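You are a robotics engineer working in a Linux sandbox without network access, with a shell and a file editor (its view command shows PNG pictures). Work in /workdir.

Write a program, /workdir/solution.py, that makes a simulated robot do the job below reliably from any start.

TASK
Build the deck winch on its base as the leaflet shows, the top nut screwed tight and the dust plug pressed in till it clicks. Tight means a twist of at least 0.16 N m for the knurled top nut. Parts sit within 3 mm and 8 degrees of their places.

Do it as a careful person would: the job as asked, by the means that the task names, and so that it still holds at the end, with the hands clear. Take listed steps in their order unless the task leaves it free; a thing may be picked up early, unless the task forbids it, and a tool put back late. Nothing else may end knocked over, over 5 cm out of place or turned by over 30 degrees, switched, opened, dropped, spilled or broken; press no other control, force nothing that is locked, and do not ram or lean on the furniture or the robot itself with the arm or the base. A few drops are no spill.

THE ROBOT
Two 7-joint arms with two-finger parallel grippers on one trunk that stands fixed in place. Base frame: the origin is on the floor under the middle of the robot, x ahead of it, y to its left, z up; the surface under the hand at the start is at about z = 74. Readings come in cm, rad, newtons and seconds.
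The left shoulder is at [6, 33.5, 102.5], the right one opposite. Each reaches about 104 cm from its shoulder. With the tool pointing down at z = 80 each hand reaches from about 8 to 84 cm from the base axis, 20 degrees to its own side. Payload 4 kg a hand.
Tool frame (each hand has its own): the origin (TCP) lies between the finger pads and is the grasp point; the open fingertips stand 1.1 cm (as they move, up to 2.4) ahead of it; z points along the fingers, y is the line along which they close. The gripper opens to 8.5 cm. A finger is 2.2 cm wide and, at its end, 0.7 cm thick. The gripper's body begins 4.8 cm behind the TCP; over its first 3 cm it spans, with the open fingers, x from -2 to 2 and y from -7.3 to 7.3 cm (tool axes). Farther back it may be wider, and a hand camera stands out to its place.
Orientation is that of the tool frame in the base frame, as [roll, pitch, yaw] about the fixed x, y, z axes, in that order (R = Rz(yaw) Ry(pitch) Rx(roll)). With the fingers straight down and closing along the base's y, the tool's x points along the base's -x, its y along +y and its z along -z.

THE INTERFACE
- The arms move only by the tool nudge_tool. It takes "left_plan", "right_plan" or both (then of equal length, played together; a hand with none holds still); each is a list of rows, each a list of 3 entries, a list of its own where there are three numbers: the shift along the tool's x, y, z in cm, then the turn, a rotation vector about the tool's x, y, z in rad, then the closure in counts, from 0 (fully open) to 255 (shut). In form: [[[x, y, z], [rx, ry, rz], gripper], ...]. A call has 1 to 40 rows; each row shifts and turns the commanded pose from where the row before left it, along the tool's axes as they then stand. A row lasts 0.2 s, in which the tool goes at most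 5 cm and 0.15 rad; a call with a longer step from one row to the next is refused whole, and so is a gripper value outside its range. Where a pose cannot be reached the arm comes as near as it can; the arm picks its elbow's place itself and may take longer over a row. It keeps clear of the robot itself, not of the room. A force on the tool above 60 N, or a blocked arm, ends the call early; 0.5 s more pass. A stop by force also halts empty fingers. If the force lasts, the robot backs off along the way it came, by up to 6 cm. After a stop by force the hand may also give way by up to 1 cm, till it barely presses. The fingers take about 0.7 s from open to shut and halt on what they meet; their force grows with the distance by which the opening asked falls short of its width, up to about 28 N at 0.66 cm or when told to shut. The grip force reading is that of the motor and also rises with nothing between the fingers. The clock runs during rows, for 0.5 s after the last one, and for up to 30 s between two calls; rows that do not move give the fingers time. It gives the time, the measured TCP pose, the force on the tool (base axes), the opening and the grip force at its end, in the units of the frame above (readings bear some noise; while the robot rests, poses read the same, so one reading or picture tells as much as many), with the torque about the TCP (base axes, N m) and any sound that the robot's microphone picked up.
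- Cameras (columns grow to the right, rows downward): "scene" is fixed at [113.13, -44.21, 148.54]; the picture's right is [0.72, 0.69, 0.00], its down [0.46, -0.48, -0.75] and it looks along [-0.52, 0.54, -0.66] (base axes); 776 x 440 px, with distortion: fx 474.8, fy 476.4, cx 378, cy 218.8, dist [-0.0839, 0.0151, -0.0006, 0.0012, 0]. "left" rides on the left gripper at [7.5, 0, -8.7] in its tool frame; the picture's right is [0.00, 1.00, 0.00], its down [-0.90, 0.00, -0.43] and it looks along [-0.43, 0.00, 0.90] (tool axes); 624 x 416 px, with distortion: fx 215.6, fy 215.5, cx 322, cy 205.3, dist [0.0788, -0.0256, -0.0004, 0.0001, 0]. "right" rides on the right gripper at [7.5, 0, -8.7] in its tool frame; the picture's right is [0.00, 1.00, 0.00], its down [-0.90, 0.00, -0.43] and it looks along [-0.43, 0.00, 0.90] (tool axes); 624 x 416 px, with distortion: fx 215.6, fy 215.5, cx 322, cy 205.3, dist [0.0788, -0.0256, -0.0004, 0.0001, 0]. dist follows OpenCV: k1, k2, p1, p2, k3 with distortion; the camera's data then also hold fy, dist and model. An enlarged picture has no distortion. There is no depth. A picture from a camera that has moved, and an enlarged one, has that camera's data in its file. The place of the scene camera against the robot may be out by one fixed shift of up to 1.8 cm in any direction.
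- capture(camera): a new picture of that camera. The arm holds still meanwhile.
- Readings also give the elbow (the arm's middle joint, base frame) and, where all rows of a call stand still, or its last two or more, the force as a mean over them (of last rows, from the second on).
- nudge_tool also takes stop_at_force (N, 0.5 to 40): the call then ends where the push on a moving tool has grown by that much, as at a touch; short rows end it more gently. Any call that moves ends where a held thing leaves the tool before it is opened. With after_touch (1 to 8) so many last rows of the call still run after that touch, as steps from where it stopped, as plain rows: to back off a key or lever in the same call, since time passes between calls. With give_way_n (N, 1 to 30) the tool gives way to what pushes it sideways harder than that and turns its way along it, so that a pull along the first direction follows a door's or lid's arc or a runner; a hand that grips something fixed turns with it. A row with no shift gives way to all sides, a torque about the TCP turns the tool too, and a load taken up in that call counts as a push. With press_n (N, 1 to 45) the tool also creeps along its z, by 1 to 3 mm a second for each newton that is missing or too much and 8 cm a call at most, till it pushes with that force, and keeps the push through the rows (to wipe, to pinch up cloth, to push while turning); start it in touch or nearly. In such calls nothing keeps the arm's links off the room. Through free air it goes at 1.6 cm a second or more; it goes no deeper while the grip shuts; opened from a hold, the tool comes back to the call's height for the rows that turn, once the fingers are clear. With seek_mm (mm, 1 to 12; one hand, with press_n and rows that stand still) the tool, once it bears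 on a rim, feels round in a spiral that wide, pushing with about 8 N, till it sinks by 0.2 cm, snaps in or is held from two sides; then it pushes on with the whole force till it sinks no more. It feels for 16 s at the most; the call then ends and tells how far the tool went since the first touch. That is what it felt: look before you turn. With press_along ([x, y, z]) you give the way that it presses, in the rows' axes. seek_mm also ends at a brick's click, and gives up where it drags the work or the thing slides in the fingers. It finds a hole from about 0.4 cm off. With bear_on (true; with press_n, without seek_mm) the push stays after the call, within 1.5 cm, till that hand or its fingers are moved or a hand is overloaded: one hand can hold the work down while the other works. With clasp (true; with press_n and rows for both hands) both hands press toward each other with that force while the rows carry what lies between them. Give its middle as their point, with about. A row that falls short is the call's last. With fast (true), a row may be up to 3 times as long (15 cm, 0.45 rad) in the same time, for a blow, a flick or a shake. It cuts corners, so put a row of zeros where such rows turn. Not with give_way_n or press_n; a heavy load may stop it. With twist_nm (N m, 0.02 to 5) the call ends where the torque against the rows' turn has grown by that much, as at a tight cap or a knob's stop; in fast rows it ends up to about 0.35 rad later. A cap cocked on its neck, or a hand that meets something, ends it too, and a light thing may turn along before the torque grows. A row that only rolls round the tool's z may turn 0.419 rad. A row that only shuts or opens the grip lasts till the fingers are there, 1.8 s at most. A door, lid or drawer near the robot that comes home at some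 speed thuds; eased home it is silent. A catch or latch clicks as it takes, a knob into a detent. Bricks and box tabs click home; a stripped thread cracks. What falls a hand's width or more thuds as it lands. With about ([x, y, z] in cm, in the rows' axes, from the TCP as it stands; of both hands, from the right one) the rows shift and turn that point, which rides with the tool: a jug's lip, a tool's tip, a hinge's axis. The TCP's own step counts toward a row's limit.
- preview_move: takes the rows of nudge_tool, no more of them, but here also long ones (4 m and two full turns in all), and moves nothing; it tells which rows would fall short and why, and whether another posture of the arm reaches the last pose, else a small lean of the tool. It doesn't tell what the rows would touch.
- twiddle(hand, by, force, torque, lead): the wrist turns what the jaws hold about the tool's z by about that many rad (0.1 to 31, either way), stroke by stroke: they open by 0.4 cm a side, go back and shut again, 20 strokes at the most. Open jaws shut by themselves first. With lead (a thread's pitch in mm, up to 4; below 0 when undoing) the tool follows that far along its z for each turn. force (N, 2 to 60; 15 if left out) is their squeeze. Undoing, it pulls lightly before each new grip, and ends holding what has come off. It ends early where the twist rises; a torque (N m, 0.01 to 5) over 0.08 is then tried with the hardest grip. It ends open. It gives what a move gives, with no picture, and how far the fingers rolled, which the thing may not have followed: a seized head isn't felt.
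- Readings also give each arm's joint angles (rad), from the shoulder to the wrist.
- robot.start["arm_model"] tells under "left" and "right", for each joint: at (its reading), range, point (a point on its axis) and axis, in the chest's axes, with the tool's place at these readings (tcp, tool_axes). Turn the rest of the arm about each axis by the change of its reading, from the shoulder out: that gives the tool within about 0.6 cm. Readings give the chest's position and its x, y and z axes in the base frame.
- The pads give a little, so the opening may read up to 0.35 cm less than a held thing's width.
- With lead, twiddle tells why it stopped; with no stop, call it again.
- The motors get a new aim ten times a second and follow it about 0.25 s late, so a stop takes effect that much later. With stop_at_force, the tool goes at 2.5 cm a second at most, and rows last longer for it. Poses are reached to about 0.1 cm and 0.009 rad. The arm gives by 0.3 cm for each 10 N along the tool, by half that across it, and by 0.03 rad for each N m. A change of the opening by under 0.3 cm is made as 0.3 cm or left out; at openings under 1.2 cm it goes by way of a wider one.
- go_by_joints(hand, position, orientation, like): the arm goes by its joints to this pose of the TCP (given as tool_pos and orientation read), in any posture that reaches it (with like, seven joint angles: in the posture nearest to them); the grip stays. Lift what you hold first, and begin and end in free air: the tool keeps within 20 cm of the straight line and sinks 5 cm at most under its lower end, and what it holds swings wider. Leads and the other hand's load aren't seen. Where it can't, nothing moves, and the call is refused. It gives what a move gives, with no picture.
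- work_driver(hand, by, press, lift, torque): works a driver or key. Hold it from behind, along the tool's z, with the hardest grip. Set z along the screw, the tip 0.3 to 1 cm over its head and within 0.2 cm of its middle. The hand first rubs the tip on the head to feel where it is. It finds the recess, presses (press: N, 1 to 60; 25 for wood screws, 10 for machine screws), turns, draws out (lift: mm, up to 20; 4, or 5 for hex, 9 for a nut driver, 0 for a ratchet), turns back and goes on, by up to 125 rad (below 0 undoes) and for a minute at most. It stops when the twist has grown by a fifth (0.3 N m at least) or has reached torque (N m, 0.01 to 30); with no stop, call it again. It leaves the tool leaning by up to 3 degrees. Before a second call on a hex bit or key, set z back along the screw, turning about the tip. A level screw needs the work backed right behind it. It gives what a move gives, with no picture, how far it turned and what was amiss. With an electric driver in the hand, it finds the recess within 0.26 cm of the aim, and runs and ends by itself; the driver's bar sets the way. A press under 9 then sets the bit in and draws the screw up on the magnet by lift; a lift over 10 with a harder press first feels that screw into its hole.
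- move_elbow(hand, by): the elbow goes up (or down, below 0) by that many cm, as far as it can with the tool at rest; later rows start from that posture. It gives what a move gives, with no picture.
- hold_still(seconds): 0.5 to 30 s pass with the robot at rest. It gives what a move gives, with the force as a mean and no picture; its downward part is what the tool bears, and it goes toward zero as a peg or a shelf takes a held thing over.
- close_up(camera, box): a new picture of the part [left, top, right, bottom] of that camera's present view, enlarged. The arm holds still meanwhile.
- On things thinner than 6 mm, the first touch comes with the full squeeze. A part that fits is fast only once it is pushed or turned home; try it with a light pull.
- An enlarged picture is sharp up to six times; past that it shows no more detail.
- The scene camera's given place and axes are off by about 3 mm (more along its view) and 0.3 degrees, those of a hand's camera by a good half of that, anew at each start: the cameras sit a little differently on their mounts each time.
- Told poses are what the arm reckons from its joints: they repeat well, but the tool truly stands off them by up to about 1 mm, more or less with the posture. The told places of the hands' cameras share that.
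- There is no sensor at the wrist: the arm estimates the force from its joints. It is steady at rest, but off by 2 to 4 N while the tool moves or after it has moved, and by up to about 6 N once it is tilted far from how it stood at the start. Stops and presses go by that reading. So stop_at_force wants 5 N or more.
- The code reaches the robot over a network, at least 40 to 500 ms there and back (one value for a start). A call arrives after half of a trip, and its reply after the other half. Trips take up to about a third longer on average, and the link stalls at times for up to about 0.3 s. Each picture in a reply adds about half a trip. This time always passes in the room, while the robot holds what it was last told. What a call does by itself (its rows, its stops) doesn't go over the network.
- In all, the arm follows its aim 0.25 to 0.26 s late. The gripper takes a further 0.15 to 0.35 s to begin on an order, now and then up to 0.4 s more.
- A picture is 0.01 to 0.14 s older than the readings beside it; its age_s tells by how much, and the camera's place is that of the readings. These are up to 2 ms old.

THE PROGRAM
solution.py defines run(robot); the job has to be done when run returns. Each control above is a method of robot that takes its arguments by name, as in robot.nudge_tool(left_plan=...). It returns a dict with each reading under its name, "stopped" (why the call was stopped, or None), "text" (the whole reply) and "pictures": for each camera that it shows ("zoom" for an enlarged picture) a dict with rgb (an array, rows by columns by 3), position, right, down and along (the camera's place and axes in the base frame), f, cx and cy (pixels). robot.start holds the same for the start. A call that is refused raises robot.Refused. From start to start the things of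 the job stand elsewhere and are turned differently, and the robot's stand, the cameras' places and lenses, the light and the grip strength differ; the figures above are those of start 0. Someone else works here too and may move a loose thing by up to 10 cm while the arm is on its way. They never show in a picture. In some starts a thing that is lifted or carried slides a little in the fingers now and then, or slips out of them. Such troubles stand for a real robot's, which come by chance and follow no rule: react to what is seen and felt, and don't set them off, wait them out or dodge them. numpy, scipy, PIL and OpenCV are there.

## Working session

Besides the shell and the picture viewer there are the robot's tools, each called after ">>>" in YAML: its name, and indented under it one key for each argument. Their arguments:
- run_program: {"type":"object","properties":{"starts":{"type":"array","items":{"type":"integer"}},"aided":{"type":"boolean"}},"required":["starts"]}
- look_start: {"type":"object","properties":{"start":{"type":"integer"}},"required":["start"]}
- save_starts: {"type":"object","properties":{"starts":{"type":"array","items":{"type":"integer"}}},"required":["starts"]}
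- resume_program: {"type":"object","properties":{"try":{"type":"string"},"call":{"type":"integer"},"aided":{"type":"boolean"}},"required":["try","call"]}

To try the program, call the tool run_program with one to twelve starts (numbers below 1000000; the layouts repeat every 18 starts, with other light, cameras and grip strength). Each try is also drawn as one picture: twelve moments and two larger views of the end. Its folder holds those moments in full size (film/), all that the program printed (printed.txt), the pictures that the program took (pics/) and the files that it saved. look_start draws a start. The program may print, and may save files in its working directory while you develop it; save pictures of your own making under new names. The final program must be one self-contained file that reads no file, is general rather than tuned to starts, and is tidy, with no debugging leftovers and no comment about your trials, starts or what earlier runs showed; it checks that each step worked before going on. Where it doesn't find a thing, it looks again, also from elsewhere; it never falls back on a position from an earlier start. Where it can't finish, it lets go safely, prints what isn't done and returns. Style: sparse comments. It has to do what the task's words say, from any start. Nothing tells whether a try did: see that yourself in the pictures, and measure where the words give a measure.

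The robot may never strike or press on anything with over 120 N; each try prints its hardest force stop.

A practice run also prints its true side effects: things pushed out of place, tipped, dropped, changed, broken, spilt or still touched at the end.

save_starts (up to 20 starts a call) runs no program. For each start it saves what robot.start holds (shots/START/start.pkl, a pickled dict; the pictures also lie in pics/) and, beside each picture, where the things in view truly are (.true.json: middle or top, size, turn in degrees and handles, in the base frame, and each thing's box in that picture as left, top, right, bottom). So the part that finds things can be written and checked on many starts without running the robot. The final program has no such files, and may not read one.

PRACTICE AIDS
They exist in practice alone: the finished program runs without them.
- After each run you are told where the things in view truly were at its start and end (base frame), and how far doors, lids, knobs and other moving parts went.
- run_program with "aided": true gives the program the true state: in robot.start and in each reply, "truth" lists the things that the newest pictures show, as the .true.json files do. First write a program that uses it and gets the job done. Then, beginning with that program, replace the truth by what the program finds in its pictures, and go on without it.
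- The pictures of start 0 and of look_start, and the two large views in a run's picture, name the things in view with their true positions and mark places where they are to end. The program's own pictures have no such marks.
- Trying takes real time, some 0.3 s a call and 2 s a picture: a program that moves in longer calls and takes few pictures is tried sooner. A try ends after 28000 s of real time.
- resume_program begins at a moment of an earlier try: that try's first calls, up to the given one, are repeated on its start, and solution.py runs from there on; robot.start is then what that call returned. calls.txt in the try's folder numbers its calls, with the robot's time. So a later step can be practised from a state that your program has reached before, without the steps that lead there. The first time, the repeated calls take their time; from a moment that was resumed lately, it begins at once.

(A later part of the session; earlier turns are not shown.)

>>> run_program:
  starts: [0,3,4,5,6,7,8,10,12,14,16,17]
  aided: true

```text
start 0: the program ran to its end; ended at 593 s after 264 calls; force stops 0; side effects: none; picture: runs/022_start0/film.png
truly, at the start (base frame, cm): gear pin middle [60.4, 13.0, 75.2], turned 134.0 degrees; winch gear middle [56.1, 4.2, 74.6], turned 3.0 degrees; roller bearing middle [92.2, 3.6, 74.9], turned 159.0 degrees; gear pin middle [65.9, -9.6, 75.2], turned -78.0 degrees; winch gear middle [60.9, -10.7, 74.6], turned 66.0 degrees; roller bearing middle [56.8, 20.1, 74.9], turned -126.0 degrees; thrust washer middle [66.0, -18.0, 75.0], turned 90.0 degrees; bearing spacer middle [82.9, -14.0, 74.6], turned 80.0 degrees; winch drum middle [59.7, 45.2, 77.5], turned -123.0 degrees; drive shaft middle [76.1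, 14.3, 77.2], turned 97.0 degrees; knurled top nut middle [71.4, 23.0, 74.7], turned 117.0 degrees; dust plug middle [53.4, -0.5, 74.9], turned -100.0 degrees; winch leaflet middle [34.4, 7.4, 87.3], turned 83.0 degrees; glove box middle [29.0, -38.0, 77.0], turned 93.0 degrees
truly, at the end (base frame, cm): gear pin middle [68.0, 8.9, 77.0], turned -165.0 degrees; winch gear middle [68.0, 15.1, 77.3], turned 7.0 degrees; roller bearing middle [68.0, 12.0, 82.6], turned 158.0 degrees; gear pin middle [68.0, 15.1, 77.0], turned -93.0 degrees; winch gear middle [68.0, 8.9, 77.3], turned -113.0 degrees; thrust washer middle [68.0, 12.0, 78.5], turned 165.0 degrees; bearing spacer middle [68.0, 12.0, 81.1], turned 80.0 degrees; winch drum middle [68.1, 11.9, 80.3], turned -123.0 degrees; drive shaft middle [68.0, 12.0, 83.0], turned 97.0 degrees; knurled top nut middle [68.0, 12.0, 84.6], turned 123.0 degrees; dust plug middle [68.0, 12.0, 86.3], turned -100.0 degrees; glove box middle [29.0, -38.0, 77.0], turned 93.0 degrees; screw box middle [29.0, 64.0, 76.9], turned 84.0 degrees; screw box middle [29.0, -76.0, 76.5], turned 95.0 degrees
base [ 0.06  0.02 -0.02] 0.51
[198]  aim [-0.05  0.01  0.05] -0.06
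[199]  sink [ 0.02 -0.02 -0.  ] True [-1.5, 0.2, 1.2] 2.05
[202]  check [ 0.04  0.01 -0.01] 0.65
[202] take drum left [59.71 45.22 74.06] cost 0.40 offset [0.06 0.   6.48] tilt 12.00 yaws 165.00 165.00
[205]  look [-0.   -0.07  0.  ] 0.60
[207]  down [ 0.01 -0.12 -0.02 -0.   -0.  ] False [-1.6, 0.0, -0.2]
[208]  shut 5.65 [ 0.03 -0.07  0.02 -0.   -0.  ] [0.9, -1.1, -1.2]
[213]  hold [-0.03 -0.   -0.07] 0.59 0.73
[213]  hold [ 0.03 -0.   -0.07]
[213]  base [0.06 0.   0.02] 0.62
[214]  aim [0.04 0.04 0.01] -0.11
[215]  aim [-0.03 -0.03  0.03] 0.29
[216]  sink [ 0.1  -0.08 -0.08] False [-1.3, 0.5, 2.3] 5.65
[219]  check [ 0.11 -0.07 -0.05] 0.65
[219] take top nut left [71.53 23.1  74.06] cost 0.58 offset [0.   0.   2.45] tilt 0.00 yaws 105.00 105.00
[222]  look [-0.04 -0.14  0.  ] 0.68
[224]  down [ 0.04 -0.01  0.03  0.   -0.01] False [-1.5, -0.8, -0.7]
[225]  shut 4.36 [ 0.04 -0.    0.04 -0.    0.  ] [-0.6, -0.7, -0.9]
[230]  hold [ 0.05  0.   -0.04] 0.32 0.61
[230]  hold [ 0.07  0.   -0.06]
[230]  base [ 0.09 -0.04 -0.01] 0.46
[231]  aim [-0.07 -0.03  0.05] 0.00
[232]  aim [ 0.09 -0.03 -0.  ] 0.00
[233]  aim [ 0.03  0.05 -0.04] 0.00
[234]  sink [-0.07 -0.04 -0.04] True [-1.9, 3.4, 2.1] 4.32
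[239]  over nut left [ 0.04  0.06 -0.02 -0.    0.  ]
[240]  twiddle 12.01 None [68.05 11.99 86.76  0.03 -0.01] None
[241]   * twiddle the twist at the wrist rose to the torque asked for {}
[241]  twiddle 18.87 the twist at the wrist rose to the torque asked for [67.99 11.98 86.66  2.42  0.01] None
[243]  check [ 0.    0.01 -0.1 ] 0.57
[243] take dust plug left [53.32 -0.61 74.06] cost 0.70 offset [0.   0.   3.31] tilt 0.00 yaws 135.00 135.00
[246]  look [0.11 0.01 0.  ] 0.66
[248]  down [ 0.06 -0.04  0.02 -0.    0.  ] False [-0.8, 1.2, 0.6]
[249]  shut 2.45 [ 0.06 -0.04  0.03 -0.    0.  ] [-0.7, 1.1, 0.5]
[254]  hold [ 0.03 -0.   -0.02] 0.51 0.54
[254]  hold [ 0.06 -0.   -0.04]
[254]  base [ 0.02  0.01 -0.09] 0.53
[255]  aim [ 0.05 -0.04 -0.01] 0.00
[256]  aim [-0.05  0.04 -0.02] 0.00
[257]  aim [ 0.   -0.1   0.01] 0.00
[258]  sink [ 0.03 -0.07  0.06] True [-0.9, 1.1, 0.2] 2.45
[259]   * nudge_tool stopped in row 9 (left hand): the force on the tool changed by as much as was asked; the commanded pose now lies on the row's line, as far along as the tool got {'heard': 'snap'}
[259]  press [68.05 11.95 85.42] [-1.5, 1.3, 0.6] snap
[262]  check [ 0.   -0.04 -0.14] 0.51
The winch is built.
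[264] clock [592.9]

start 3: the program ran to its end; ended at 591 s after 257 calls; force stops 0; side effects: none; picture: runs/022_start3/film.png
truly, at the start (base frame, cm): gear pin middle [51.8, -15.3, 75.2], turned 14.0 degrees; winch gear middle [68.8, 7.8, 74.6], turned -125.0 degrees; roller bearing middle [65.5, 29.9, 74.9], turned 155.0 degrees; gear pin middle [49.1, 6.8, 75.2], turned -148.0 degrees; winch gear middle [76.1, 15.9, 74.6], turned -163.0 degrees; roller bearing middle [42.6, 7.4, 74.9], turned 135.0 degrees; thrust washer middle [64.0, 18.0, 75.0], turned -90.0 degrees; bearing spacer middle [71.0, -0.8, 74.6], turned 2.0 degrees; winch drum middle [64.9, -41.9, 77.5], turned 173.0 degrees; drive shaft middle [69.9, -7.7, 77.2], turned -49.0 degrees; knurled top nut middle [51.7, -9.2, 74.7], turned -114.0 degrees; dust plug middle [74.2, 26.2, 74.9], turned -78.0 degrees
truly, at the end (base frame, cm): gear pin middle [62.0, -8.9, 77.0], turned 14.0 degrees; winch gear middle [62.0, -8.9, 77.3], turned -126.0 degrees; roller bearing middle [62.0, -12.1, 82.6], turned 154.0 degrees; gear pin middle [62.0, -15.1, 77.1], turned -148.0 degrees; winch gear middle [62.1, -15.2, 77.3], turned -134.0 degrees; thrust washer middle [62.0, -12.0, 78.5], turned -150.0 degrees; bearing spacer middle [62.0, -12.1, 81.1], turned 2.0 degrees; winch drum middle [62.0, -12.1, 80.3], turned 173.0 degrees; drive shaft middle [62.0, -12.0, 83.0], turned -47.0 degrees; knurled top nut middle [62.0, -12.0, 84.6], turned -150.0 degrees; dust plug middle [62.0, -12.0, 86.3], turned -78.0 degrees
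0.   -0.03]
[189]  base [ 0.07 -0.03 -0.05] 0.42
[190]  aim [ 0.02 -0.06 -0.01] -0.29
[191]  aim [-0.06  0.03 -0.04] 0.11
[192]  aim [ 0.01 -0.01  0.02] -0.17
[193]  sink [-0.    0.    0.01] False [-1.1, -0.6, 5.9] 2.15
[196]  check [ 0.05 -0.01 -0.07] 0.69
[196] take drum right [ 64.85 -41.76  74.02] cost 0.30 offset [0.   0.   6.45] tilt 0.00 yaws -15.00 -15.00
[199]  look [-0.03 -0.19  0.  ] 0.58
[201]  down [-0.02  0.07  0.07  0.   -0.  ] False [0.3, 0.9, 2.5]
[202]  shut 5.74 [-0.    0.04  0.09  0.   -0.  ] [0.5, 0.8, 2.5]
[207]  hold [ 0.01 -0.   -0.04] 0.11 0.65
[207]  hold [ 0.02 -0.   -0.04]
[207]  base [-0.02 -0.07  0.01] 0.70
[208]  aim [-0.06  0.03 -0.04] 0.06
[209]  aim [ 0.   -0.05  0.02] 0.06
[210]  sink [ 0.06 -0.04 -0.05] True [0.2, 0.2, -0.7] 5.74
[213]  check [ 0.06 -0.1  -0.06] 0.62
[213] take top nut right [51.65 -9.39 74.02] cost 0.46 offset [0.   0.   2.45] tilt 0.00 yaws -15.00 -45.00
[216]  look [-0.06  0.1   0.  ] 0.67
[218]  down [ 0.09 -0.    0.    0.   -0.01] False [-0.2, -0.5, 1.9]
[219]  shut 4.40 [ 0.09 -0.    0.02  0.   -0.01] [-0.7, -0.7, 1.5]
[224]  hold [ 0.    0.   -0.02] 0.41 0.58
[224]  hold [ 0.03  0.   -0.05]
[224]  base [ 0.08 -0.14 -0.07] 0.42
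[225]  aim [ 0.01 -0.01 -0.07] 0.11
[226]  sink [0.08 0.07 0.01] False [0.3, 1.2, 4.7] 4.33
[231]  over nut right [-0.04 -0.07 -0.09 -0.    0.  ]
[232]  twiddle 12.01 None [ 61.99 -11.97  86.58  -4.94  -0.01] None
[233]   * twiddle the twist at the wrist rose to the torque asked for {}
[233]  twiddle 18.66 the twist at the wrist rose to the torque asked for [ 61.95 -12.01  86.37  -4.47  -0.02] None
[235]  check [ 0.03 -0.   -0.09] 0.64
[235] take dust plug left [74.13 26.46 74.02] cost 2.66 offset [0.66 0.   3.04] tilt 24.00 yaws 105.00 105.00
[239]  look [-0.01 -0.16  0.  ] 0.74
[241]  down [ 0.04 -0.01 -0.01 -0.   -0.  ] False [0.2, 0.6, 0.3]
[242]  shut 2.48 [ 0.04 -0.01 -0.   -0.   -0.  ] [0.2, 0.6, 0.3]
[247]  hold [-0.01  0.   -0.05] 0.18 0.68
[247]  hold [-0.    0.   -0.06]
[247]  base [0.09 0.07 0.03] 0.47
[248]  aim [-0.03 -0.05 -0.  ] -0.11
[249]  aim [ 0.03 -0.04 -0.05] 0.40
[250]  sink [ 0.06 -0.04 -0.09] False [-0.9, 1.8, 1.2] 2.48
[251]   * nudge_tool stopped in row 9 (left hand): the force on the tool changed by as much as was asked; the commanded pose now lies on the row's line, as far along as the tool got {'heard': 'snap'}
[251]  press [ 62.01 -11.98  85.36] [-0.9, 2.4, 0.2] snap
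[254]  check [ 0.1   0.1  -0.22] 0.69
The winch is built.
[257] clock [591.0]

start 4: the program ran to its end; ended at 603 s after 271 calls; force stops 0; side effects: none; picture: runs/022_start4/film.png
truly, at the start (base frame, cm): gear pin middle [54.3, -6.0, 75.2], turned 109.0 degrees; winch gear middle [78.6, 10.0, 74.6], turned -14.0 degrees; roller bearing middle [62.1, 26.9, 74.9], turned 69.0 degrees; gear pin middle [74.2, -8.9, 75.2], turned -10.0 degrees; winch gear middle [72.3, 17.9, 74.6], turned 5.0 degrees; roller bearing middle [45.0, 26.1, 74.9], turned -118.0 degrees; thrust washer middle [63.3, 17.9, 75.0], turned -91.0 degrees; bearing spacer middle [58.5, 0.4, 74.6], turned -63.0 degrees; winch drum middle [59.5, -36.2, 77.5], turned 87.0 degrees; drive shaft middle [56.3, -20.7, 77.2], turned -155.0 degrees; knurled top nut middle [49.7, -11.1, 74.7], turned 100.0 degrees; dust plug middle [78.0, 24.1, 74.9], turned 175.0 degrees
truly, at the end (base frame, cm): gear pin middle [62.0, -15.1, 77.0], turned 108.0 degrees; winch gear middle [62.0, -15.1, 77.3], turned 15.0 degrees; roller bearing middle [62.0, -12.0, 79.6], turned 68.0 degrees; gear pin middle [62.0, -8.9, 77.0], turned -85.0 degrees; winch gear middle [62.0, -8.9, 77.3], turned 5.0 degrees; roller bearing middle [62.0, -12.0, 82.6], turned -59.0 degrees; thrust washer middle [61.9, -12.1, 78.5], turned -151.0 degrees; bearing spacer middle [62.0, -12.0, 81.1], turned -63.0 degrees; winch drum middle [62.0, -12.0, 80.3], turned 87.0 degrees; drive shaft middle [62.0, -12.0, 83.0], turned -155.0 degrees; knurled top nut middle [62.0, -12.0, 84.6], turned 84.0 degrees; dust plug middle [62.0, -12.0, 86.3], turned 175.0 degrees
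 1.4, 0.5]
[205]  hold [ 0.02 -0.   -0.01] 0.15 0.60
[205]  hold [ 0.03 -0.   -0.01]
[205]  base [ 0.02  0.04 -0.1 ] 0.46
[206]  aim [-0.06 -0.1  -0.02] -0.40
[207]  aim [-0.01  0.02 -0.02] 0.11
[208]  sink [0.01 0.03 0.08] False [-0.8, -0.6, 3.4] 2.21
[211]  check [ 0.06  0.08 -0.01] 0.62
[211] take drum right [ 59.5  -36.2   74.06] cost 0.30 offset [0.   0.   6.45] tilt 0.00 yaws -60.00 -60.00
[214]  look [-0.03 -0.01  0.  ] 0.64
[216]  down [-0.03  0.02  0.07  0.    0.  ] False [0.6, 1.4, 0.7]
[217]  shut 5.77 [-0.    0.01  0.09  0.    0.  ] [1.2, 1.3, 0.4]
[222]  hold [ 0.01 -0.01 -0.06] 0.33 0.74
[222]  hold [ 0.04 -0.01 -0.06]
[222]  base [-0.07  0.1  -0.01] 0.70
[223]  aim [ 0.03 -0.01 -0.  ] 0.11
[224]  sink [ 0.09 -0.03 -0.04] False [0.2, 0.3, 3.6] 5.77
[227]  check [-0.01  0.06 -0.04] 0.66
[227] take top nut right [ 49.61 -11.09  74.06] cost 0.12 offset [0.   0.   2.45] tilt 0.00 yaws -45.00 -60.00
[230]  look [0.05 0.01 0.  ] 0.66
[232]  down [ 0.    0.    0.05 -0.    0.  ] False [1.1, 0.7, 0.2]
[233]  shut 4.45 [ 0.   -0.01  0.05 -0.    0.  ] [0.9, 0.9, 0.4]
[238]  hold [ 0.06 -0.   -0.05] 0.28 0.60
[238]  hold [ 0.08 -0.   -0.06]
[238]  base [ 0.    0.07 -0.04] 0.48
[239]  aim [ 0.06 -0.02  0.05] 0.00
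[240]  aim [-0.02  0.01 -0.02] 0.00
[241]  sink [-0.01 -0.05 -0.04] True [1.8, 0.3, -0.2] 4.45
[246]  over nut right [ 0.01 -0.04 -0.08 -0.    0.  ]
[247]  twiddle 12.01 None [ 62.06 -12.    86.69  -4.94   0.01] None
[248]   * twiddle the twist at the wrist rose to the torque asked for {}
[248]  twiddle 18.66 the twist at the wrist rose to the torque asked for [ 62.08 -12.06  86.51  -4.56   0.  ] None
[250]  check [ 0.01 -0.03 -0.08] 0.71
[250] take dust plug left [78.05 24.21 74.06] cost 2.71 offset [0.66 0.   3.04] tilt 24.00 yaws 120.00 120.00
[254]  look [-0.03 -0.08  0.  ] 0.72
[256]  down [-0.12  0.02 -0.04 -0.   -0.01] False [-1.0, 2.0, 0.6]
[257]  shut 2.44 [-0.12  0.02 -0.03 -0.   -0.01] [-1.1, 2.0, 0.8]
[262]  hold [ 0.06  0.   -0.09] 0.24 0.65
[262]  hold [ 0.06  0.   -0.1 ]
[262]  base [-0.01  0.03 -0.  ] 0.55
[263]  aim [ 0.   -0.01  0.03] -0.11
[264]  sink [-0.02 -0.01 -0.06] False [0.8, 0.6, 3.3] 2.44
[265]   * nudge_tool stopped in row 8 (left hand): the force on the tool changed by as much as was asked; the commanded pose now lies on the row's line, as far along as the tool got {'heard': 'snap'}
[265]  press [ 62.05 -12.02  85.39] [-0.4, 0.0, 1.2] snap
[268]  check [ 0.01  0.03 -0.23] 0.67
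The winch is built.
[271] clock [602.5]

start 5: the program ran to its end; ended at 554 s after 240 calls; force stops 0; side effects: none; picture: runs/022_start5/film.png
truly, at the start (base frame, cm): gear pin middle [52.5, 17.1, 75.2], turned -134.0 degrees; winch gear middle [72.6, 25.6, 74.6], turned 64.0 degrees; roller bearing middle [67.2, -4.5, 74.9], turned -132.0 degrees; gear pin middle [56.4, 17.7, 75.2], turned 28.0 degrees; winch gear middle [58.9, -19.9, 74.6], turned -84.0 degrees; roller bearing middle [86.6, -4.2, 74.9], turned -94.0 degrees; thrust washer middle [66.4, -13.0, 75.0], turned 87.0 degrees; bearing spacer middle [57.6, 9.8, 74.6], turned 137.0 degrees; winch drum middle [63.3, 47.3, 77.5], turned -161.0 degrees; drive shaft middle [55.8, 1.1, 77.2], turned 81.0 degrees; knurled top nut middle [80.3, 7.9, 74.7], turned 66.0 degrees; dust plug middle [49.6, -11.6, 74.9], turned 56.0 degrees; winch leaflet middle [36.8, 20.2, 87.3], turned 91.0 degrees; glove box middle [29.0, -33.0, 77.0], turned 93.0 degrees
truly, at the end (base frame, cm): winch gear middle [68.0, 20.1, 77.3], turned 64.0 degrees; roller bearing middle [68.0, 17.0, 79.6], turned -131.0 degrees; winch gear middle [68.0, 13.9, 77.3], turned 80.0 degrees; roller bearing middle [68.0, 17.0, 82.6], turned -94.0 degrees; thrust washer middle [68.0, 17.0, 78.5], turned 12.0 degrees; bearing spacer middle [68.0, 17.0, 81.1], turned 137.0 degrees; winch drum middle [68.0, 16.9, 80.3], turned -161.0 degrees; drive shaft middle [68.0, 17.0, 83.0], turned 82.0 degrees; knurled top nut middle [68.0, 17.0, 84.6], turned 66.0 degrees; dust plug middle [68.0, 17.0, 86.3], turned 55.0 degrees; glove box middle [29.0, -33.0, 77.0], turned 93.0 degrees; winch leaflet middle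 [36.8, 20.2, 87.3], turned 91.0 degrees; screw box middle [29.0, 69.0, 76.9], turned 84.0 degrees; screw box middle [29.0, -71.0, 76.5], turned 95.0 degrees
01 -0.03] -0.27 0.51
[175]  hold [-0.   -0.01 -0.04]
[175]  base [-0.05  0.06  0.05] 0.42
[176]  aim [ 0.01 -0.04  0.03] 0.06
[177]  sink [ 0.06 -0.07 -0.01] False [-1.0, 0.2, 4.0] 2.03
[180]  check [-0.    0.01  0.01] 0.64
[180] take drum left [63.13 47.4  74.02] cost 0.40 offset [0.06 0.   6.48] tilt 12.00 yaws 150.00 150.00
[183]  look [ 0.18 -0.03  0.  ] 0.61
[185]  down [ 0.07 -0.07  0.03  0.   -0.  ] False [-1.5, -0.3, -0.3]
[186]  shut 5.63 [ 0.03 -0.05  0.06  0.   -0.  ] [-0.6, 0.1, 0.3]
[191]  hold [ 0.03  0.   -0.03] 0.04 0.72
[191]  hold [ 0.03  0.   -0.03]
[191]  base [-0.08  0.06  0.02] 0.74
[192]  aim [-0.01 -0.03  0.05] -0.11
[193]  sink [ 0.08 -0.14 -0.02] False [-2.0, -0.2, 3.1] 5.63
[196]  check [-0.02 -0.06 -0.03] 0.71
[196] take top nut left [80.09  8.   74.02] cost 2.23 offset [0.25 0.   2.74] tilt 24.00 yaws 165.00 165.00
[199]  look [ 0.13 -0.05  0.  ] 0.72
[201]  down [0.09 0.01 0.08 0.   0.01] False [-0.5, 0.3, 1.0]
[202]  shut 4.41 [ 0.08 -0.02  0.12  0.    0.01] [-0.4, 0.6, 2.8]
[207]  hold [-0.04 -0.   -0.  ] -0.59 0.73
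[207]  hold [-0.06 -0.    0.01]
[207]  base [-0.05 -0.08  0.01] 0.40
[208]  aim [-0.03  0.06 -0.01] -0.17
[209]  aim [-0.04 -0.06  0.04] 0.52
[210]  aim [ 0.01  0.03 -0.03] -0.17
[211]  sink [ 0.06  0.05 -0.03] False [-2.2, 1.1, 3.9] 4.41
[216]  over nut left [-0.07  0.06 -0.03  0.    0.  ]
[217]  twiddle 12.01 None [67.99 17.   86.66  0.05 -0.  ] None
[218]   * twiddle the twist at the wrist rose to the torque asked for {}
[218]  twiddle 18.69 the twist at the wrist rose to the torque asked for [68.   16.97 86.51  2.55  0.01] None
[220]  check [-0.06 -0.02 -0.03] 0.57
[220] take dust plug left [ 49.75 -11.71  74.02] cost 1.15 offset [0.   0.   3.31] tilt 0.00 yaws 150.00 150.00
[223]  look [-0.13  0.15  0.  ] 0.68
[225]  down [-0.    0.02  0.03  0.   -0.  ] False [-1.4, 0.7, 0.0]
[226]  shut 2.48 [ 0.01  0.01  0.04  0.   -0.  ] [-1.4, 0.7, 0.1]
[231]  hold [-0.05  0.    0.  ] 0.03 0.50
[231]  hold [-0.05  0.    0.  ]
[231]  base [-0.01 -0.    0.  ] 0.44
[232]  aim [-0.08 -0.02  0.04] -0.06
[233]  aim [ 0.01 -0.04 -0.  ] 0.00
[234]  sink [ 0.05 -0.02  0.01] False [-1.0, -0.3, 5.6] 2.48
[235]   * nudge_tool stopped in row 8 (left hand): the force on the tool changed by as much as was asked; the commanded pose now lies on the row's line, as far along as the tool got {'heard': 'snap'}
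[235]  press [68.   16.97 85.45] [-0.6, 0.3, 1.6] snap
[238]  check [-0.02 -0.01 -0.1 ] 0.62
The winch is built.
[240] clock [554.2]

start 6: the program ran to its end; ended at 696 s after 304 calls; force stops 0; side effects: none; picture: runs/022_start6/film.png
truly, at the start (base frame, cm): gear pin middle [75.1, 6.0, 75.2], turned 47.0 degrees; winch gear middle [63.9, 30.6, 74.6], turned -83.0 degrees; roller bearing middle [43.4, 11.2, 74.9], turned -136.0 degrees; gear pin middle [72.2, 14.4, 75.2], turned -10.0 degrees; winch gear middle [45.6, -2.4, 74.6], turned -34.0 degrees; roller bearing middle [46.9, 19.2, 74.9], turned -33.0 degrees; thrust washer middle [64.0, 18.0, 75.0], turned -90.0 degrees; bearing spacer middle [66.2, 11.8, 74.6], turned 158.0 degrees; winch drum middle [62.1, -47.4, 77.5], turned -4.0 degrees; drive shaft middle [47.7, -13.1, 77.2], turned -144.0 degrees; knurled top nut middle [54.2, -30.4, 74.7], turned 102.0 degrees; dust plug middle [70.6, -8.6, 74.9], turned -133.0 degrees
truly, at the end (base frame, cm): roller bearing middle [62.0, -12.0, 79.6], turned -135.0 degrees; gear pin middle [62.0, -8.9, 77.0], turned -25.0 degrees; winch gear middle [62.0, -8.9, 77.3], turned -34.0 degrees; roller bearing middle [62.1, -12.0, 82.6], turned -2.0 degrees; thrust washer middle [62.0, -12.0, 78.5], turned -165.0 degrees; bearing spacer middle [62.0, -12.0, 81.1], turned 158.0 degrees; winch drum middle [62.1, -12.0, 80.3], turned -3.0 degrees; drive shaft middle [62.0, -12.0, 83.0], turned -144.0 degrees; knurled top nut middle [62.0, -12.0, 84.6], turned 105.0 degrees; dust plug middle [62.0, -12.0, 86.3], turned -133.0 degrees
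.05  0.08 -0.   -0.  ] [0.1, -0.5, 0.0]
[242]  hold [-0.    0.01  0.01] -0.30 0.55
[242]  hold [-0.03  0.01  0.  ]
[242]  base [0.08 0.01 0.04] 0.53
[243]  aim [-0.01 -0.07  0.07] 0.00
[244]  aim [ 0.04  0.02 -0.09] 0.00
[245]  sink [-0.07  0.06 -0.01] True [-1.6, -0.1, 0.8] 2.21
[248]  check [0.02 0.06 0.06] 0.63
[248] take drum right [ 61.97 -47.52  74.05] cost 0.30 offset [0.   0.   6.45] tilt 0.00 yaws -60.00 -60.00
[250]  look [0.08 0.11 0.  ] 0.73
[252]  down [ 0.09 -0.01 -0.03  0.    0.  ] False [0.6, -0.1, 0.3]
[253]  shut 5.76 [ 0.09 -0.02 -0.   -0.01  0.  ] [0.2, -0.4, 3.3]
[258]  hold [ 0.02  0.01 -0.  ] -0.10 0.75
[258]  hold [ 0.01  0.01 -0.  ]
[258]  base [0.05 0.01 0.03] 0.65
[259]  aim [ 0.02 -0.03  0.01] -0.11
[260]  sink [ 0.03 -0.02  0.  ] True [-0.5, -0.9, -1.4] 5.76
[263]  check [ 0.09 -0.03  0.01] 0.74
[263] take top nut right [ 54.21 -30.45  74.05] cost 0.04 offset [0.   0.   2.45] tilt 0.00 yaws -75.00 -75.00
[266]  look [ 0.05 -0.09  0.  ] 0.73
[268]  down [-0.06 -0.05  0.04 -0.   -0.01] False [1.7, 0.5, 0.0]
[269]  shut 4.48 [-0.03 -0.05  0.07 -0.   -0.01] [1.7, 0.7, -0.3]
[274]  hold [-0.04  0.01  0.04] -0.12 0.66
[274]  hold [-0.05  0.01  0.04]
[274]  base [ 0.11 -0.02  0.01] 0.49
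[275]  aim [-0.   -0.03 -0.  ] -0.40
[276]  sink [-0.11  0.07 -0.02] True [-1.6, 0.8, 1.2] 4.48
[281]  over nut right [ 0.   -0.03 -0.08 -0.01 -0.  ]
[282]  twiddle 12.01 None [ 62.04 -12.08  86.79  -4.93   0.  ] None
[283]   * twiddle the twist at the wrist rose to the torque asked for {}
[283]  twiddle 18.67 the twist at the wrist rose to the torque asked for [ 62.09 -12.08  86.69  -4.51  -0.02] None
[285]  check [-0.01 -0.03  0.03] 0.71
[285] take dust plug right [70.64 -8.65 74.05] cost 2.57 offset [0.   0.   3.31] tilt 0.00 yaws -180.00 -180.00
[288]  look [ 0.01 -0.06  0.  ] 0.71
[290]  down [-0.01 -0.05  0.03  0.   -0.  ] False [-0.1, -0.1, -0.8]
[291]  shut 2.50 [-0.01 -0.05  0.04  0.    0.  ] [0.0, -0.5, -0.6]
[296]  hold [ 0.01 -0.    0.05] -0.20 0.51
[296]  hold [-0.   -0.    0.05]
[296]  base [ 0.03 -0.06  0.02] 0.49
[297]  aim [ 0.01 -0.03  0.03] 0.00
[298]  sink [0.06 0.   0.  ] False [-0.6, -0.5, 4.8] 2.50
[299]   * nudge_tool stopped in row 8 (right hand): the force on the tool changed by as much as was asked; the commanded pose now lies on the row's line, as far along as the tool got {'heard': 'snap'}
[299]  press [ 62.07 -12.08  85.46] [-0.2, 1.0, 1.1] snap
[302]  check [ 0.01 -0.01 -0.05] 0.64
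The winch is built.
[304] clock [696.2]

start 7: the program ran to its end; ended at 959 s after 422 calls; force stops 0; side effects: none; picture: runs/022_start7/film.png
truly, at the start (base frame, cm): gear pin middle [51.0, -11.9, 75.2], turned -36.0 degrees; winch gear middle [61.7, -0.4, 74.6], turned 11.0 degrees; roller bearing middle [44.1, 21.0, 74.9], turned 117.0 degrees; gear pin middle [67.5, -3.2, 75.2], turned 109.0 degrees; winch gear middle [76.2, -4.2, 74.6], turned 157.0 degrees; roller bearing middle [79.2, 19.1, 74.9], turned -158.0 degrees; thrust washer middle [63.9, 18.0, 75.0], turned -88.0 degrees; bearing spacer middle [46.0, -1.8, 74.6], turned 78.0 degrees; winch drum middle [56.5, -35.0, 77.5], turned -68.0 degrees; drive shaft middle [65.1, -20.5, 77.2], turned 25.0 degrees; knurled top nut middle [78.7, -20.3, 74.7], turned -138.0 degrees; dust plug middle [48.6, 13.1, 74.9], turned -58.0 degrees
truly, at the end (base frame, cm): gear pin middle [58.4, -8.3, 77.1], turned 154.0 degrees; winch gear middle [62.0, -8.9, 77.3], turned -5.0 degrees; roller bearing middle [37.2, 16.6, 75.8], turned 123.0 degrees; gear pin middle [62.0, -8.9, 77.0], turned 110.0 degrees; roller bearing middle [62.0, -12.0, 79.2], turned -159.0 degrees; thrust washer middle [61.5, 11.0, 74.2], turned -54.0 degrees; bearing spacer middle [62.0, -12.0, 80.7], turned 73.0 degrees; winch drum middle [62.1, -11.9, 80.6], turned -70.0 degrees; drive shaft middle [62.0, -12.0, 83.0], turned 24.0 degrees; knurled top nut middle [62.0, -12.0, 84.9], turned 74.0 degrees; dust plug middle [62.0, -12.0, 86.3], turned -58.0 degrees
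 5.08] True [-0.7, 0.1, 0.8] 2.20
[358]  hold [ 0.1   0.01 -0.01] -0.31 0.52
[358]  hold [ 0.06  0.01 -0.  ]
[358]  base [0.   0.01 0.04] 0.47
[359]  aim [ 0.03 -0.04  0.03] -0.29
[360]  aim [-0.   -0.01  0.  ] 0.00
[361]  sink [-0.08  0.01  0.01] False [3.1, 0.3, 4.2] 2.20
[364]  check [-0.04  0.03  0.04] 0.58
[364] take drum right [ 56.47 -35.13  74.04] cost 0.30 offset [0.   0.   6.45] tilt 0.00 yaws -60.00 -60.00
[367]  look [0.01 0.06 0.  ] 0.75
[369]  down [ 0.06 -0.01  0.    0.    0.  ] False [-0.2, -0.3, 1.4]
[370]  shut 5.72 [ 0.04 -0.03  0.03 -0.    0.  ] [-1.6, -0.4, 2.4]
[375]  hold [-0.03 -0.01 -0.04] -0.01 0.73
[375]  hold [-0.03 -0.01 -0.04]
[375]  base [-0.02 -0.04 -0.  ] 0.61
[376]  aim [ 0.06 -0.05 -0.  ] -0.17
[377]  aim [-0.01  0.07  0.01] 0.34
[378]  aim [-0.03 -0.04  0.03] -0.11
[379]  sink [ 0.02 -0.12  0.25] True [0.7, 0.6, -3.0] 5.72
[382]  check [ 0.22 -0.32 -0.04] 0.32
[382] take top nut right [ 78.67 -20.3   74.04] cost 1.81 offset [0.46 0.   2.6 ] tilt 12.00 yaws -180.00 -180.00
[385]  look [ 0.05 -0.03  0.  ] 0.74
[387]  down [-0.01  0.    0.05 -0.01  0.  ] False [-0.5, 0.5, 0.9]
[388]  shut 4.36 [-0.01 -0.03  0.08 -0.01  0.  ] [-0.3, 0.4, 1.0]
[393]  hold [-0.03 -0.    0.01] -0.36 0.66
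[393]  hold [-0.05 -0.01  0.03]
[393]  base [ 0.08 -0.16  0.06] 0.41
[394]  aim [-0.02  0.01 -0.02] 0.00
[395]  sink [-0.04  0.19 -0.09] True [-0.4, 0.7, 1.9] 4.36
[400]  over nut right [ 0.02 -0.02  0.01 -0.    0.  ]
[401]   * twiddle the twist at the wrist rose to the torque asked for {}
[401]  twiddle 8.78 the twist at the wrist rose to the torque asked for [ 61.97 -12.03  86.84  -4.2   -0.01] None
[403]  check [ 0.04 -0.01  0.3 ] 0.70
[403] take dust plug right [48.62 13.01 74.04] cost 1.07 offset [0.   0.   3.31] tilt 0.00 yaws -240.00 -240.00
[406]  look [ 0.04 -0.01  0.  ] 0.79
[408]  down [ 0.04  0.04  0.04  0.   -0.  ] False [0.0, 0.3, 1.0]
[409]  shut 2.48 [ 0.04  0.04  0.03  0.   -0.  ] [-0.1, 0.3, 1.0]
[414]  hold [-0.03 -0.    0.03] -0.06 0.56
[414]  hold [-0.03 -0.    0.03]
[414]  base [0.   0.09 0.13] 0.36
[415]  aim [0.01 0.02 0.02] 0.00
[416]  sink [-0.02 -0.04 -0.09] False [0.4, -0.1, 4.4] 2.48
[417]   * nudge_tool stopped in row 8 (right hand): the force on the tool changed by as much as was asked; the commanded pose now lies on the row's line, as far along as the tool got {'heard': 'snap'}
[417]  press [ 61.96 -12.11  85.47] [-0.9, -1.2, 2.0] snap
[420]  check [-0.    0.05 -0.06] 0.69
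The winch is built.
[422] clock [958.6]

start 8: the program ran to its end; ended at 573 s after 253 calls; force stops 0; side effects: none; picture: runs/022_start8/film.png
truly, at the start (base frame, cm): gear pin middle [68.1, 4.9, 75.2], turned 123.0 degrees; winch gear middle [81.2, 10.4, 74.6], turned 93.0 degrees; roller bearing middle [45.6, 15.9, 74.9], turned -131.0 degrees; gear pin middle [54.5, -11.8, 75.2], turned -163.0 degrees; winch gear middle [57.8, -3.2, 74.6], turned -26.0 degrees; roller bearing middle [48.8, 2.3, 74.9], turned 48.0 degrees; thrust washer middle [64.0, 18.0, 75.0], turned -90.0 degrees; bearing spacer middle [73.6, 5.9, 74.6], turned -32.0 degrees; winch drum middle [57.1, -26.5, 77.5], turned 52.0 degrees; drive shaft middle [69.7, -14.9, 77.2], turned 105.0 degrees; knurled top nut middle [47.0, -7.4, 74.7], turned 108.0 degrees; dust plug middle [64.3, 8.2, 74.9], turned 110.0 degrees; winch leaflet middle [87.1, -23.2, 87.3], turned -77.0 degrees
truly, at the end (base frame, cm): gear pin middle [62.0, -8.9, 77.1], turned 122.0 degrees; winch gear middle [62.0, -15.1, 77.3], turned 136.0 degrees; gear pin middle [62.0, -15.1, 77.0], turned -44.0 degrees; winch gear middle [62.0, -8.9, 77.3], turned -26.0 degrees; roller bearing middle [62.0, -12.1, 79.6], turned 49.0 degrees; thrust washer middle [62.0, -12.1, 78.5], turned -150.0 degrees; bearing spacer middle [62.0, -12.0, 81.1], turned -32.0 degrees; winch drum middle [62.0, -12.0, 80.3], turned 52.0 degrees; drive shaft middle [62.0, -12.0, 83.0], turned 97.0 degrees; knurled top nut middle [62.0, -12.0, 84.6], turned 108.0 degrees; dust plug middle [62.0, -12.0, 86.3], turned 111.0 degrees
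]  shut 2.04 [-0.    0.02  0.06  0.    0.  ] [1.1, -0.5, 0.1]
[190]  hold [ 0.06 -0.01  0.  ] -0.52 0.47
[190]  hold [ 0.04 -0.02 -0.04]
[190]  base [-0.04 -0.04  0.01] 0.47
[191]  aim [-0.01  0.04 -0.01] 0.17
[192]  sink [ 0.01  0.03 -0.03] False [-1.4, 0.1, 3.8] 2.04
[195]  check [-0.02  0.01  0.02] 0.57
[195] take drum right [ 57.05 -26.56  74.05] cost 0.30 offset [0.   0.   6.45] tilt 0.00 yaws -60.00 -60.00
[198]  look [-0.01  0.04  0.  ] 0.58
[200]  down [ 0.01 -0.04 -0.04 -0.   -0.  ] False [0.5, 0.3, -1.2]
[201]  shut 5.74 [-0.01 -0.05 -0.02 -0.   -0.  ] [-0.2, 0.1, -0.8]
[206]  hold [ 0.03 -0.01 -0.07] 0.00 0.64
[206]  hold [ 0.03 -0.01 -0.07]
[206]  base [-0.06 -0.03 -0.  ] 0.60
[207]  aim [-0.02  0.    0.07] 0.11
[208]  sink [ 0.03  0.02 -0.05] False [-1.3, -0.6, 2.5] 5.74
[211]  check [-0.01 -0.04 -0.04] 0.64
[211] take top nut right [47.02 -7.45 74.05] cost 0.00 offset [0.   0.   2.45] tilt 0.00 yaws -60.00 -60.00
[214]  look [-0.04  0.02  0.  ] 0.67
[216]  down [-0.04 -0.02  0.02 -0.   -0.  ] False [1.6, 0.3, -0.3]
[217]  shut 4.33 [-0.02 -0.01  0.05  0.   -0.  ] [2.0, 0.1, -0.1]
[222]  hold [0.03 0.   0.  ] 0.09 0.55
[222]  hold [ 0.04  0.   -0.  ]
[222]  base [ 0.01 -0.06 -0.08] 0.45
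[223]  aim [-0.04  0.    0.01] -0.46
[224]  sink [-0.02  0.03  0.03] False [-0.4, 1.0, 3.8] 4.33
[229]  over nut right [-0.02  0.02 -0.04  0.   -0.  ]
[230]  twiddle 12.01 None [ 61.98 -12.05  86.73  -4.93  -0.02] None
[231]   * twiddle the twist at the wrist rose to the torque asked for {}
[231]  twiddle 18.85 the twist at the wrist rose to the torque asked for [ 61.94 -12.    86.64  -4.65  -0.01] None
[233]  check [ 0.04  0.   -0.07] 0.65
[233] take dust plug right [64.19  8.29 74.05] cost 2.00 offset [-0.66  0.    3.04] tilt -24.00 yaws -270.00 -270.00
[236]  look [ 0.1  -0.13  0.  ] 0.64
[238]  down [ 0.03 -0.01  0.   -0.   -0.  ] False [0.1, -0.9, -0.2]
[239]  shut 2.48 [ 0.04 -0.02  0.01 -0.   -0.  ] [0.1, -1.0, -0.1]
[244]  hold [-0.04  0.01 -0.02] 0.24 0.37
[244]  hold [-0.02  0.01 -0.03]
[244]  base [ 0.01 -0.03 -0.03] 0.63
[245]  aim [ 0.01 -0.02  0.02] 0.29
[246]  sink [ 0.08 -0.    0.03] False [-0.4, -0.7, 3.9] 2.48
[247]   * nudge_tool stopped in row 8 (right hand): the force on the tool changed by as much as was asked; the commanded pose now lies on the row's line, as far along as the tool got {'heard': 'snap'}
[247]  press [ 61.97 -12.08  85.44] [-0.7, -1.0, -0.3] snap
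[250]  check [ 0.04  0.01 -0.15] 0.62
The winch is built.
[253] clock [573.1]

start 10: the program ran to its end; ended at 635 s after 274 calls; force stops 0; side effects: none; picture: runs/022_start10/film.png
truly, at the start (base frame, cm): gear pin middle [57.7, -29.2, 75.2], turned 125.0 degrees; winch gear middle [86.7, -29.7, 74.6], turned 135.0 degrees; roller bearing middle [80.0, -8.2, 74.9], turned 18.0 degrees; gear pin middle [60.0, 5.6, 75.2], turned -33.0 degrees; winch gear middle [74.0, -36.3, 74.6], turned 115.0 degrees; roller bearing middle [57.3, -14.1, 74.9], turned -63.0 degrees; thrust washer middle [66.0, -28.0, 75.0], turned 90.0 degrees; bearing spacer middle [45.6, -31.1, 74.6], turned -116.0 degrees; winch drum middle [62.7, 35.6, 77.5], turned -107.0 degrees; drive shaft middle [53.6, 6.9, 77.2], turned 23.0 degrees; knurled top nut middle [47.9, 24.9, 74.7], turned -16.0 degrees; dust plug middle [65.2, -21.7, 74.9], turned 135.0 degrees; winch leaflet middle [34.8, -1.6, 87.3], turned 84.0 degrees; glove box middle [29.0, -48.0, 77.0], turned 93.0 degrees
truly, at the end (base frame, cm): gear pin middle [68.0, -1.1, 77.0], turned 125.0 degrees; winch gear middle [68.0, -1.1, 77.3], turned -120.0 degrees; roller bearing middle [68.0, 2.0, 82.6], turned 18.0 degrees; gear pin middle [68.0, 5.1, 77.0], turned -123.0 degrees; roller bearing middle [68.0, 2.0, 79.6], turned -62.0 degrees; thrust washer middle [68.0, 2.0, 78.5], turned 165.0 degrees; bearing spacer middle [68.0, 2.0, 81.1], turned -159.0 degrees; winch drum middle [68.1, 2.0, 80.3], turned -108.0 degrees; drive shaft middle [68.0, 2.0, 83.0], turned 23.0 degrees; knurled top nut middle [68.0, 2.0, 84.6], turned 1.0 degrees; dust plug middle [68.0, 2.0, 86.3], turned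 135.0 degrees; glove box middle [29.0, -48.0, 77.0], turned 93.0 degrees; screw box middle [29.0, 54.0, 76.9], turned 84.0 degrees; pu glue bottle middle [39.0, 83.0, 82.0], turned 100.0 degrees
4, 0.2, -1.7]
[208]  hold [ 0.02 -0.01  0.02] -0.31 0.63
[208]  hold [-0.01 -0.01  0.01]
[208]  base [-0.04  0.05 -0.01] 0.55
[209]  aim [-0.03 -0.03  0.02] -0.06
[210]  sink [ 0.08  0.   -0.02] False [-2.6, 0.9, 3.2] 2.03
[213]  check [0.02 0.03 0.02] 0.68
[213] take drum left [62.6  35.62 74.02] cost 0.46 offset [0.06 0.   6.48] tilt 12.00 yaws 135.00 135.00
[216]  look [ 0.1  -0.04  0.  ] 0.66
[218]  down [ 0.06 -0.02 -0.    0.   -0.  ] False [-1.2, 0.1, -0.9]
[219]  shut 5.77 [ 0.03 -0.03  0.01  0.01  0.  ] [-1.4, -0.9, -1.5]
[224]  hold [ 0.   -0.01 -0.04] 0.02 0.76
[224]  hold [ 0.01 -0.01 -0.04]
[224]  base [-0.04  0.08  0.02] 0.71
[225]  aim [ 0.02 -0.03 -0.  ] 0.00
[226]  sink [ 0.15 -0.11 -0.05] False [0.0, 1.4, 1.9] 5.77
[229]  check [ 0.09 -0.   -0.05] 0.73
[229] take top nut left [47.84 24.8  74.02] cost 1.20 offset [-0.23  0.    2.55] tilt 12.00 yaws 105.00 120.00
[232]  look [-0.03  0.06  0.  ] 0.74
[234]  down [ 0.02 -0.02 -0.04 -0.01 -0.  ] False [1.6, -0.1, -0.5]
[235]  shut 4.47 [ 0.03 -0.02 -0.04 -0.01 -0.  ] [1.5, 0.5, -0.5]
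[240]  hold [ 0.   -0.   -0.04] -0.22 0.68
[240]  hold [-0.01 -0.   -0.03]
[240]  base [0.08 0.03 0.03] 0.53
[241]  aim [ 0.02 -0.03 -0.  ] 0.34
[242]  sink [-0.06 -0.11 -0.07] False [-2.6, -1.5, 1.0] 4.47
[247]  over nut left [ 0.05  0.   -0.03  0.   -0.01]
[248]  twiddle 12.01 None [67.96  2.03 86.65  2.92 -0.01] None
[249]   * twiddle the twist at the wrist rose to the torque asked for {}
[249]  twiddle 18.78 the twist at the wrist rose to the torque asked for [67.99  2.02 86.42  3.42 -0.02] None
[251]  check [-0.    0.03 -0.05] 0.61
[251] take dust plug right [ 65.21 -21.67  74.02] cost 2.00 offset [0.66 0.   3.04] tilt 24.00 yaws -105.00 -105.00
[255]  look [-0.03  0.03  0.  ] 0.86
[257]  down [ 0.04  0.02  0.05 -0.   -0.  ] False [0.2, 1.1, 1.1]
[258]  shut 2.47 [ 0.04  0.02  0.06 -0.   -0.  ] [0.2, 0.8, 1.0]
[263]  hold [0.01 0.   0.03] 0.20 0.70
[263]  hold [0.02 0.   0.02]
[263]  base [ 0.   -0.    0.03] 0.49
[264]  aim [-0.05  0.01 -0.  ] -0.00
[265]  aim [-0.05  0.01  0.02] -0.00
[266]  aim [ 0.   -0.08 -0.06] -0.00
[267]  sink [ 0.05 -0.02  0.02] False [0.5, -0.1, 3.6] 2.47
[268]   * nudge_tool stopped in row 8 (right hand): the force on the tool changed by as much as was asked; the commanded pose now lies on the row's line, as far along as the tool got {'heard': 'snap'}
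[268]  press [68.07  2.02 85.41] [-0.7, -0.3, 1.8] snap
[271]  check [ 0.   -0.03 -0.09] 0.72
The winch is built.
[274] clock [635.1]

start 12: the program ran to its end; ended at 894 s after 434 calls; force stops 0; side effects: none; picture: runs/022_start12/film.png
truly, at the start (base frame, cm): gear pin middle [33.2, 10.8, 75.2], turned -1.0 degrees; winch gear middle [64.5, 1.5, 74.6], turned -107.0 degrees; roller bearing middle [70.6, -5.3, 74.9], turned 31.0 degrees; gear pin middle [45.8, -8.4, 75.2], turned -67.0 degrees; winch gear middle [60.4, 8.1, 74.6], turned 129.0 degrees; roller bearing middle [68.2, -14.3, 74.9], turned 164.0 degrees; thrust washer middle [59.0, 23.0, 75.0], turned -90.0 degrees; bearing spacer middle [38.8, -11.7, 74.6], turned 2.0 degrees; winch drum middle [54.7, -37.1, 77.5], turned -156.0 degrees; drive shaft middle [70.4, -23.4, 77.2], turned -24.0 degrees; knurled top nut middle [69.3, -42.6, 74.7], turned 19.0 degrees; dust plug middle [53.3, 15.9, 75.0], turned 17.0 degrees
truly, at the end (base frame, cm): gear pin middle [38.6, 7.1, 74.4], turned 75.0 degrees; thrust washer middle [58.4, 4.3, 74.2], turned 168.0 degrees; winch drum middle [56.9, -7.0, 80.2], turned -155.0 degrees; drive shaft middle [57.0, -7.0, 83.0], turned -24.0 degrees; knurled top nut middle [57.0, -7.0, 84.6], turned 21.0 degrees; dust plug middle [54.0, 15.4, 74.9], turned 21.0 degrees
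0.80
[323]  aim [-0.   -0.01  0.07] 0.00
[324]  sink [ 0.04  0.01 -0.15] False [1.1, -0.9, 4.9] 5.70
[327]  check [-0.08  0.01 -0.13] 0.76
[327] take top nut right [ 69.22 -42.71  74.03] cost 0.00 offset [0.   0.   2.45] tilt 0.00 yaws -15.00 -15.00
[330]  look [-0.02  0.11  0.  ] 0.68
[332]  down [-0.01  0.01  0.    0.    0.  ] False [0.0, 0.1, 1.9]
[333]  shut 4.48 [ 0.01  0.01  0.03 -0.    0.  ] [1.3, -0.4, 1.7]
[338]  hold [0.04 0.01 0.  ] 0.23 0.60
[338]  hold [ 0.06  0.01 -0.01]
[338]  base [-0.    0.03  0.01] 0.37
[339]  aim [-0.    0.07 -0.06] 0.00
[340]  aim [-0.07 -0.06  0.06] 0.00
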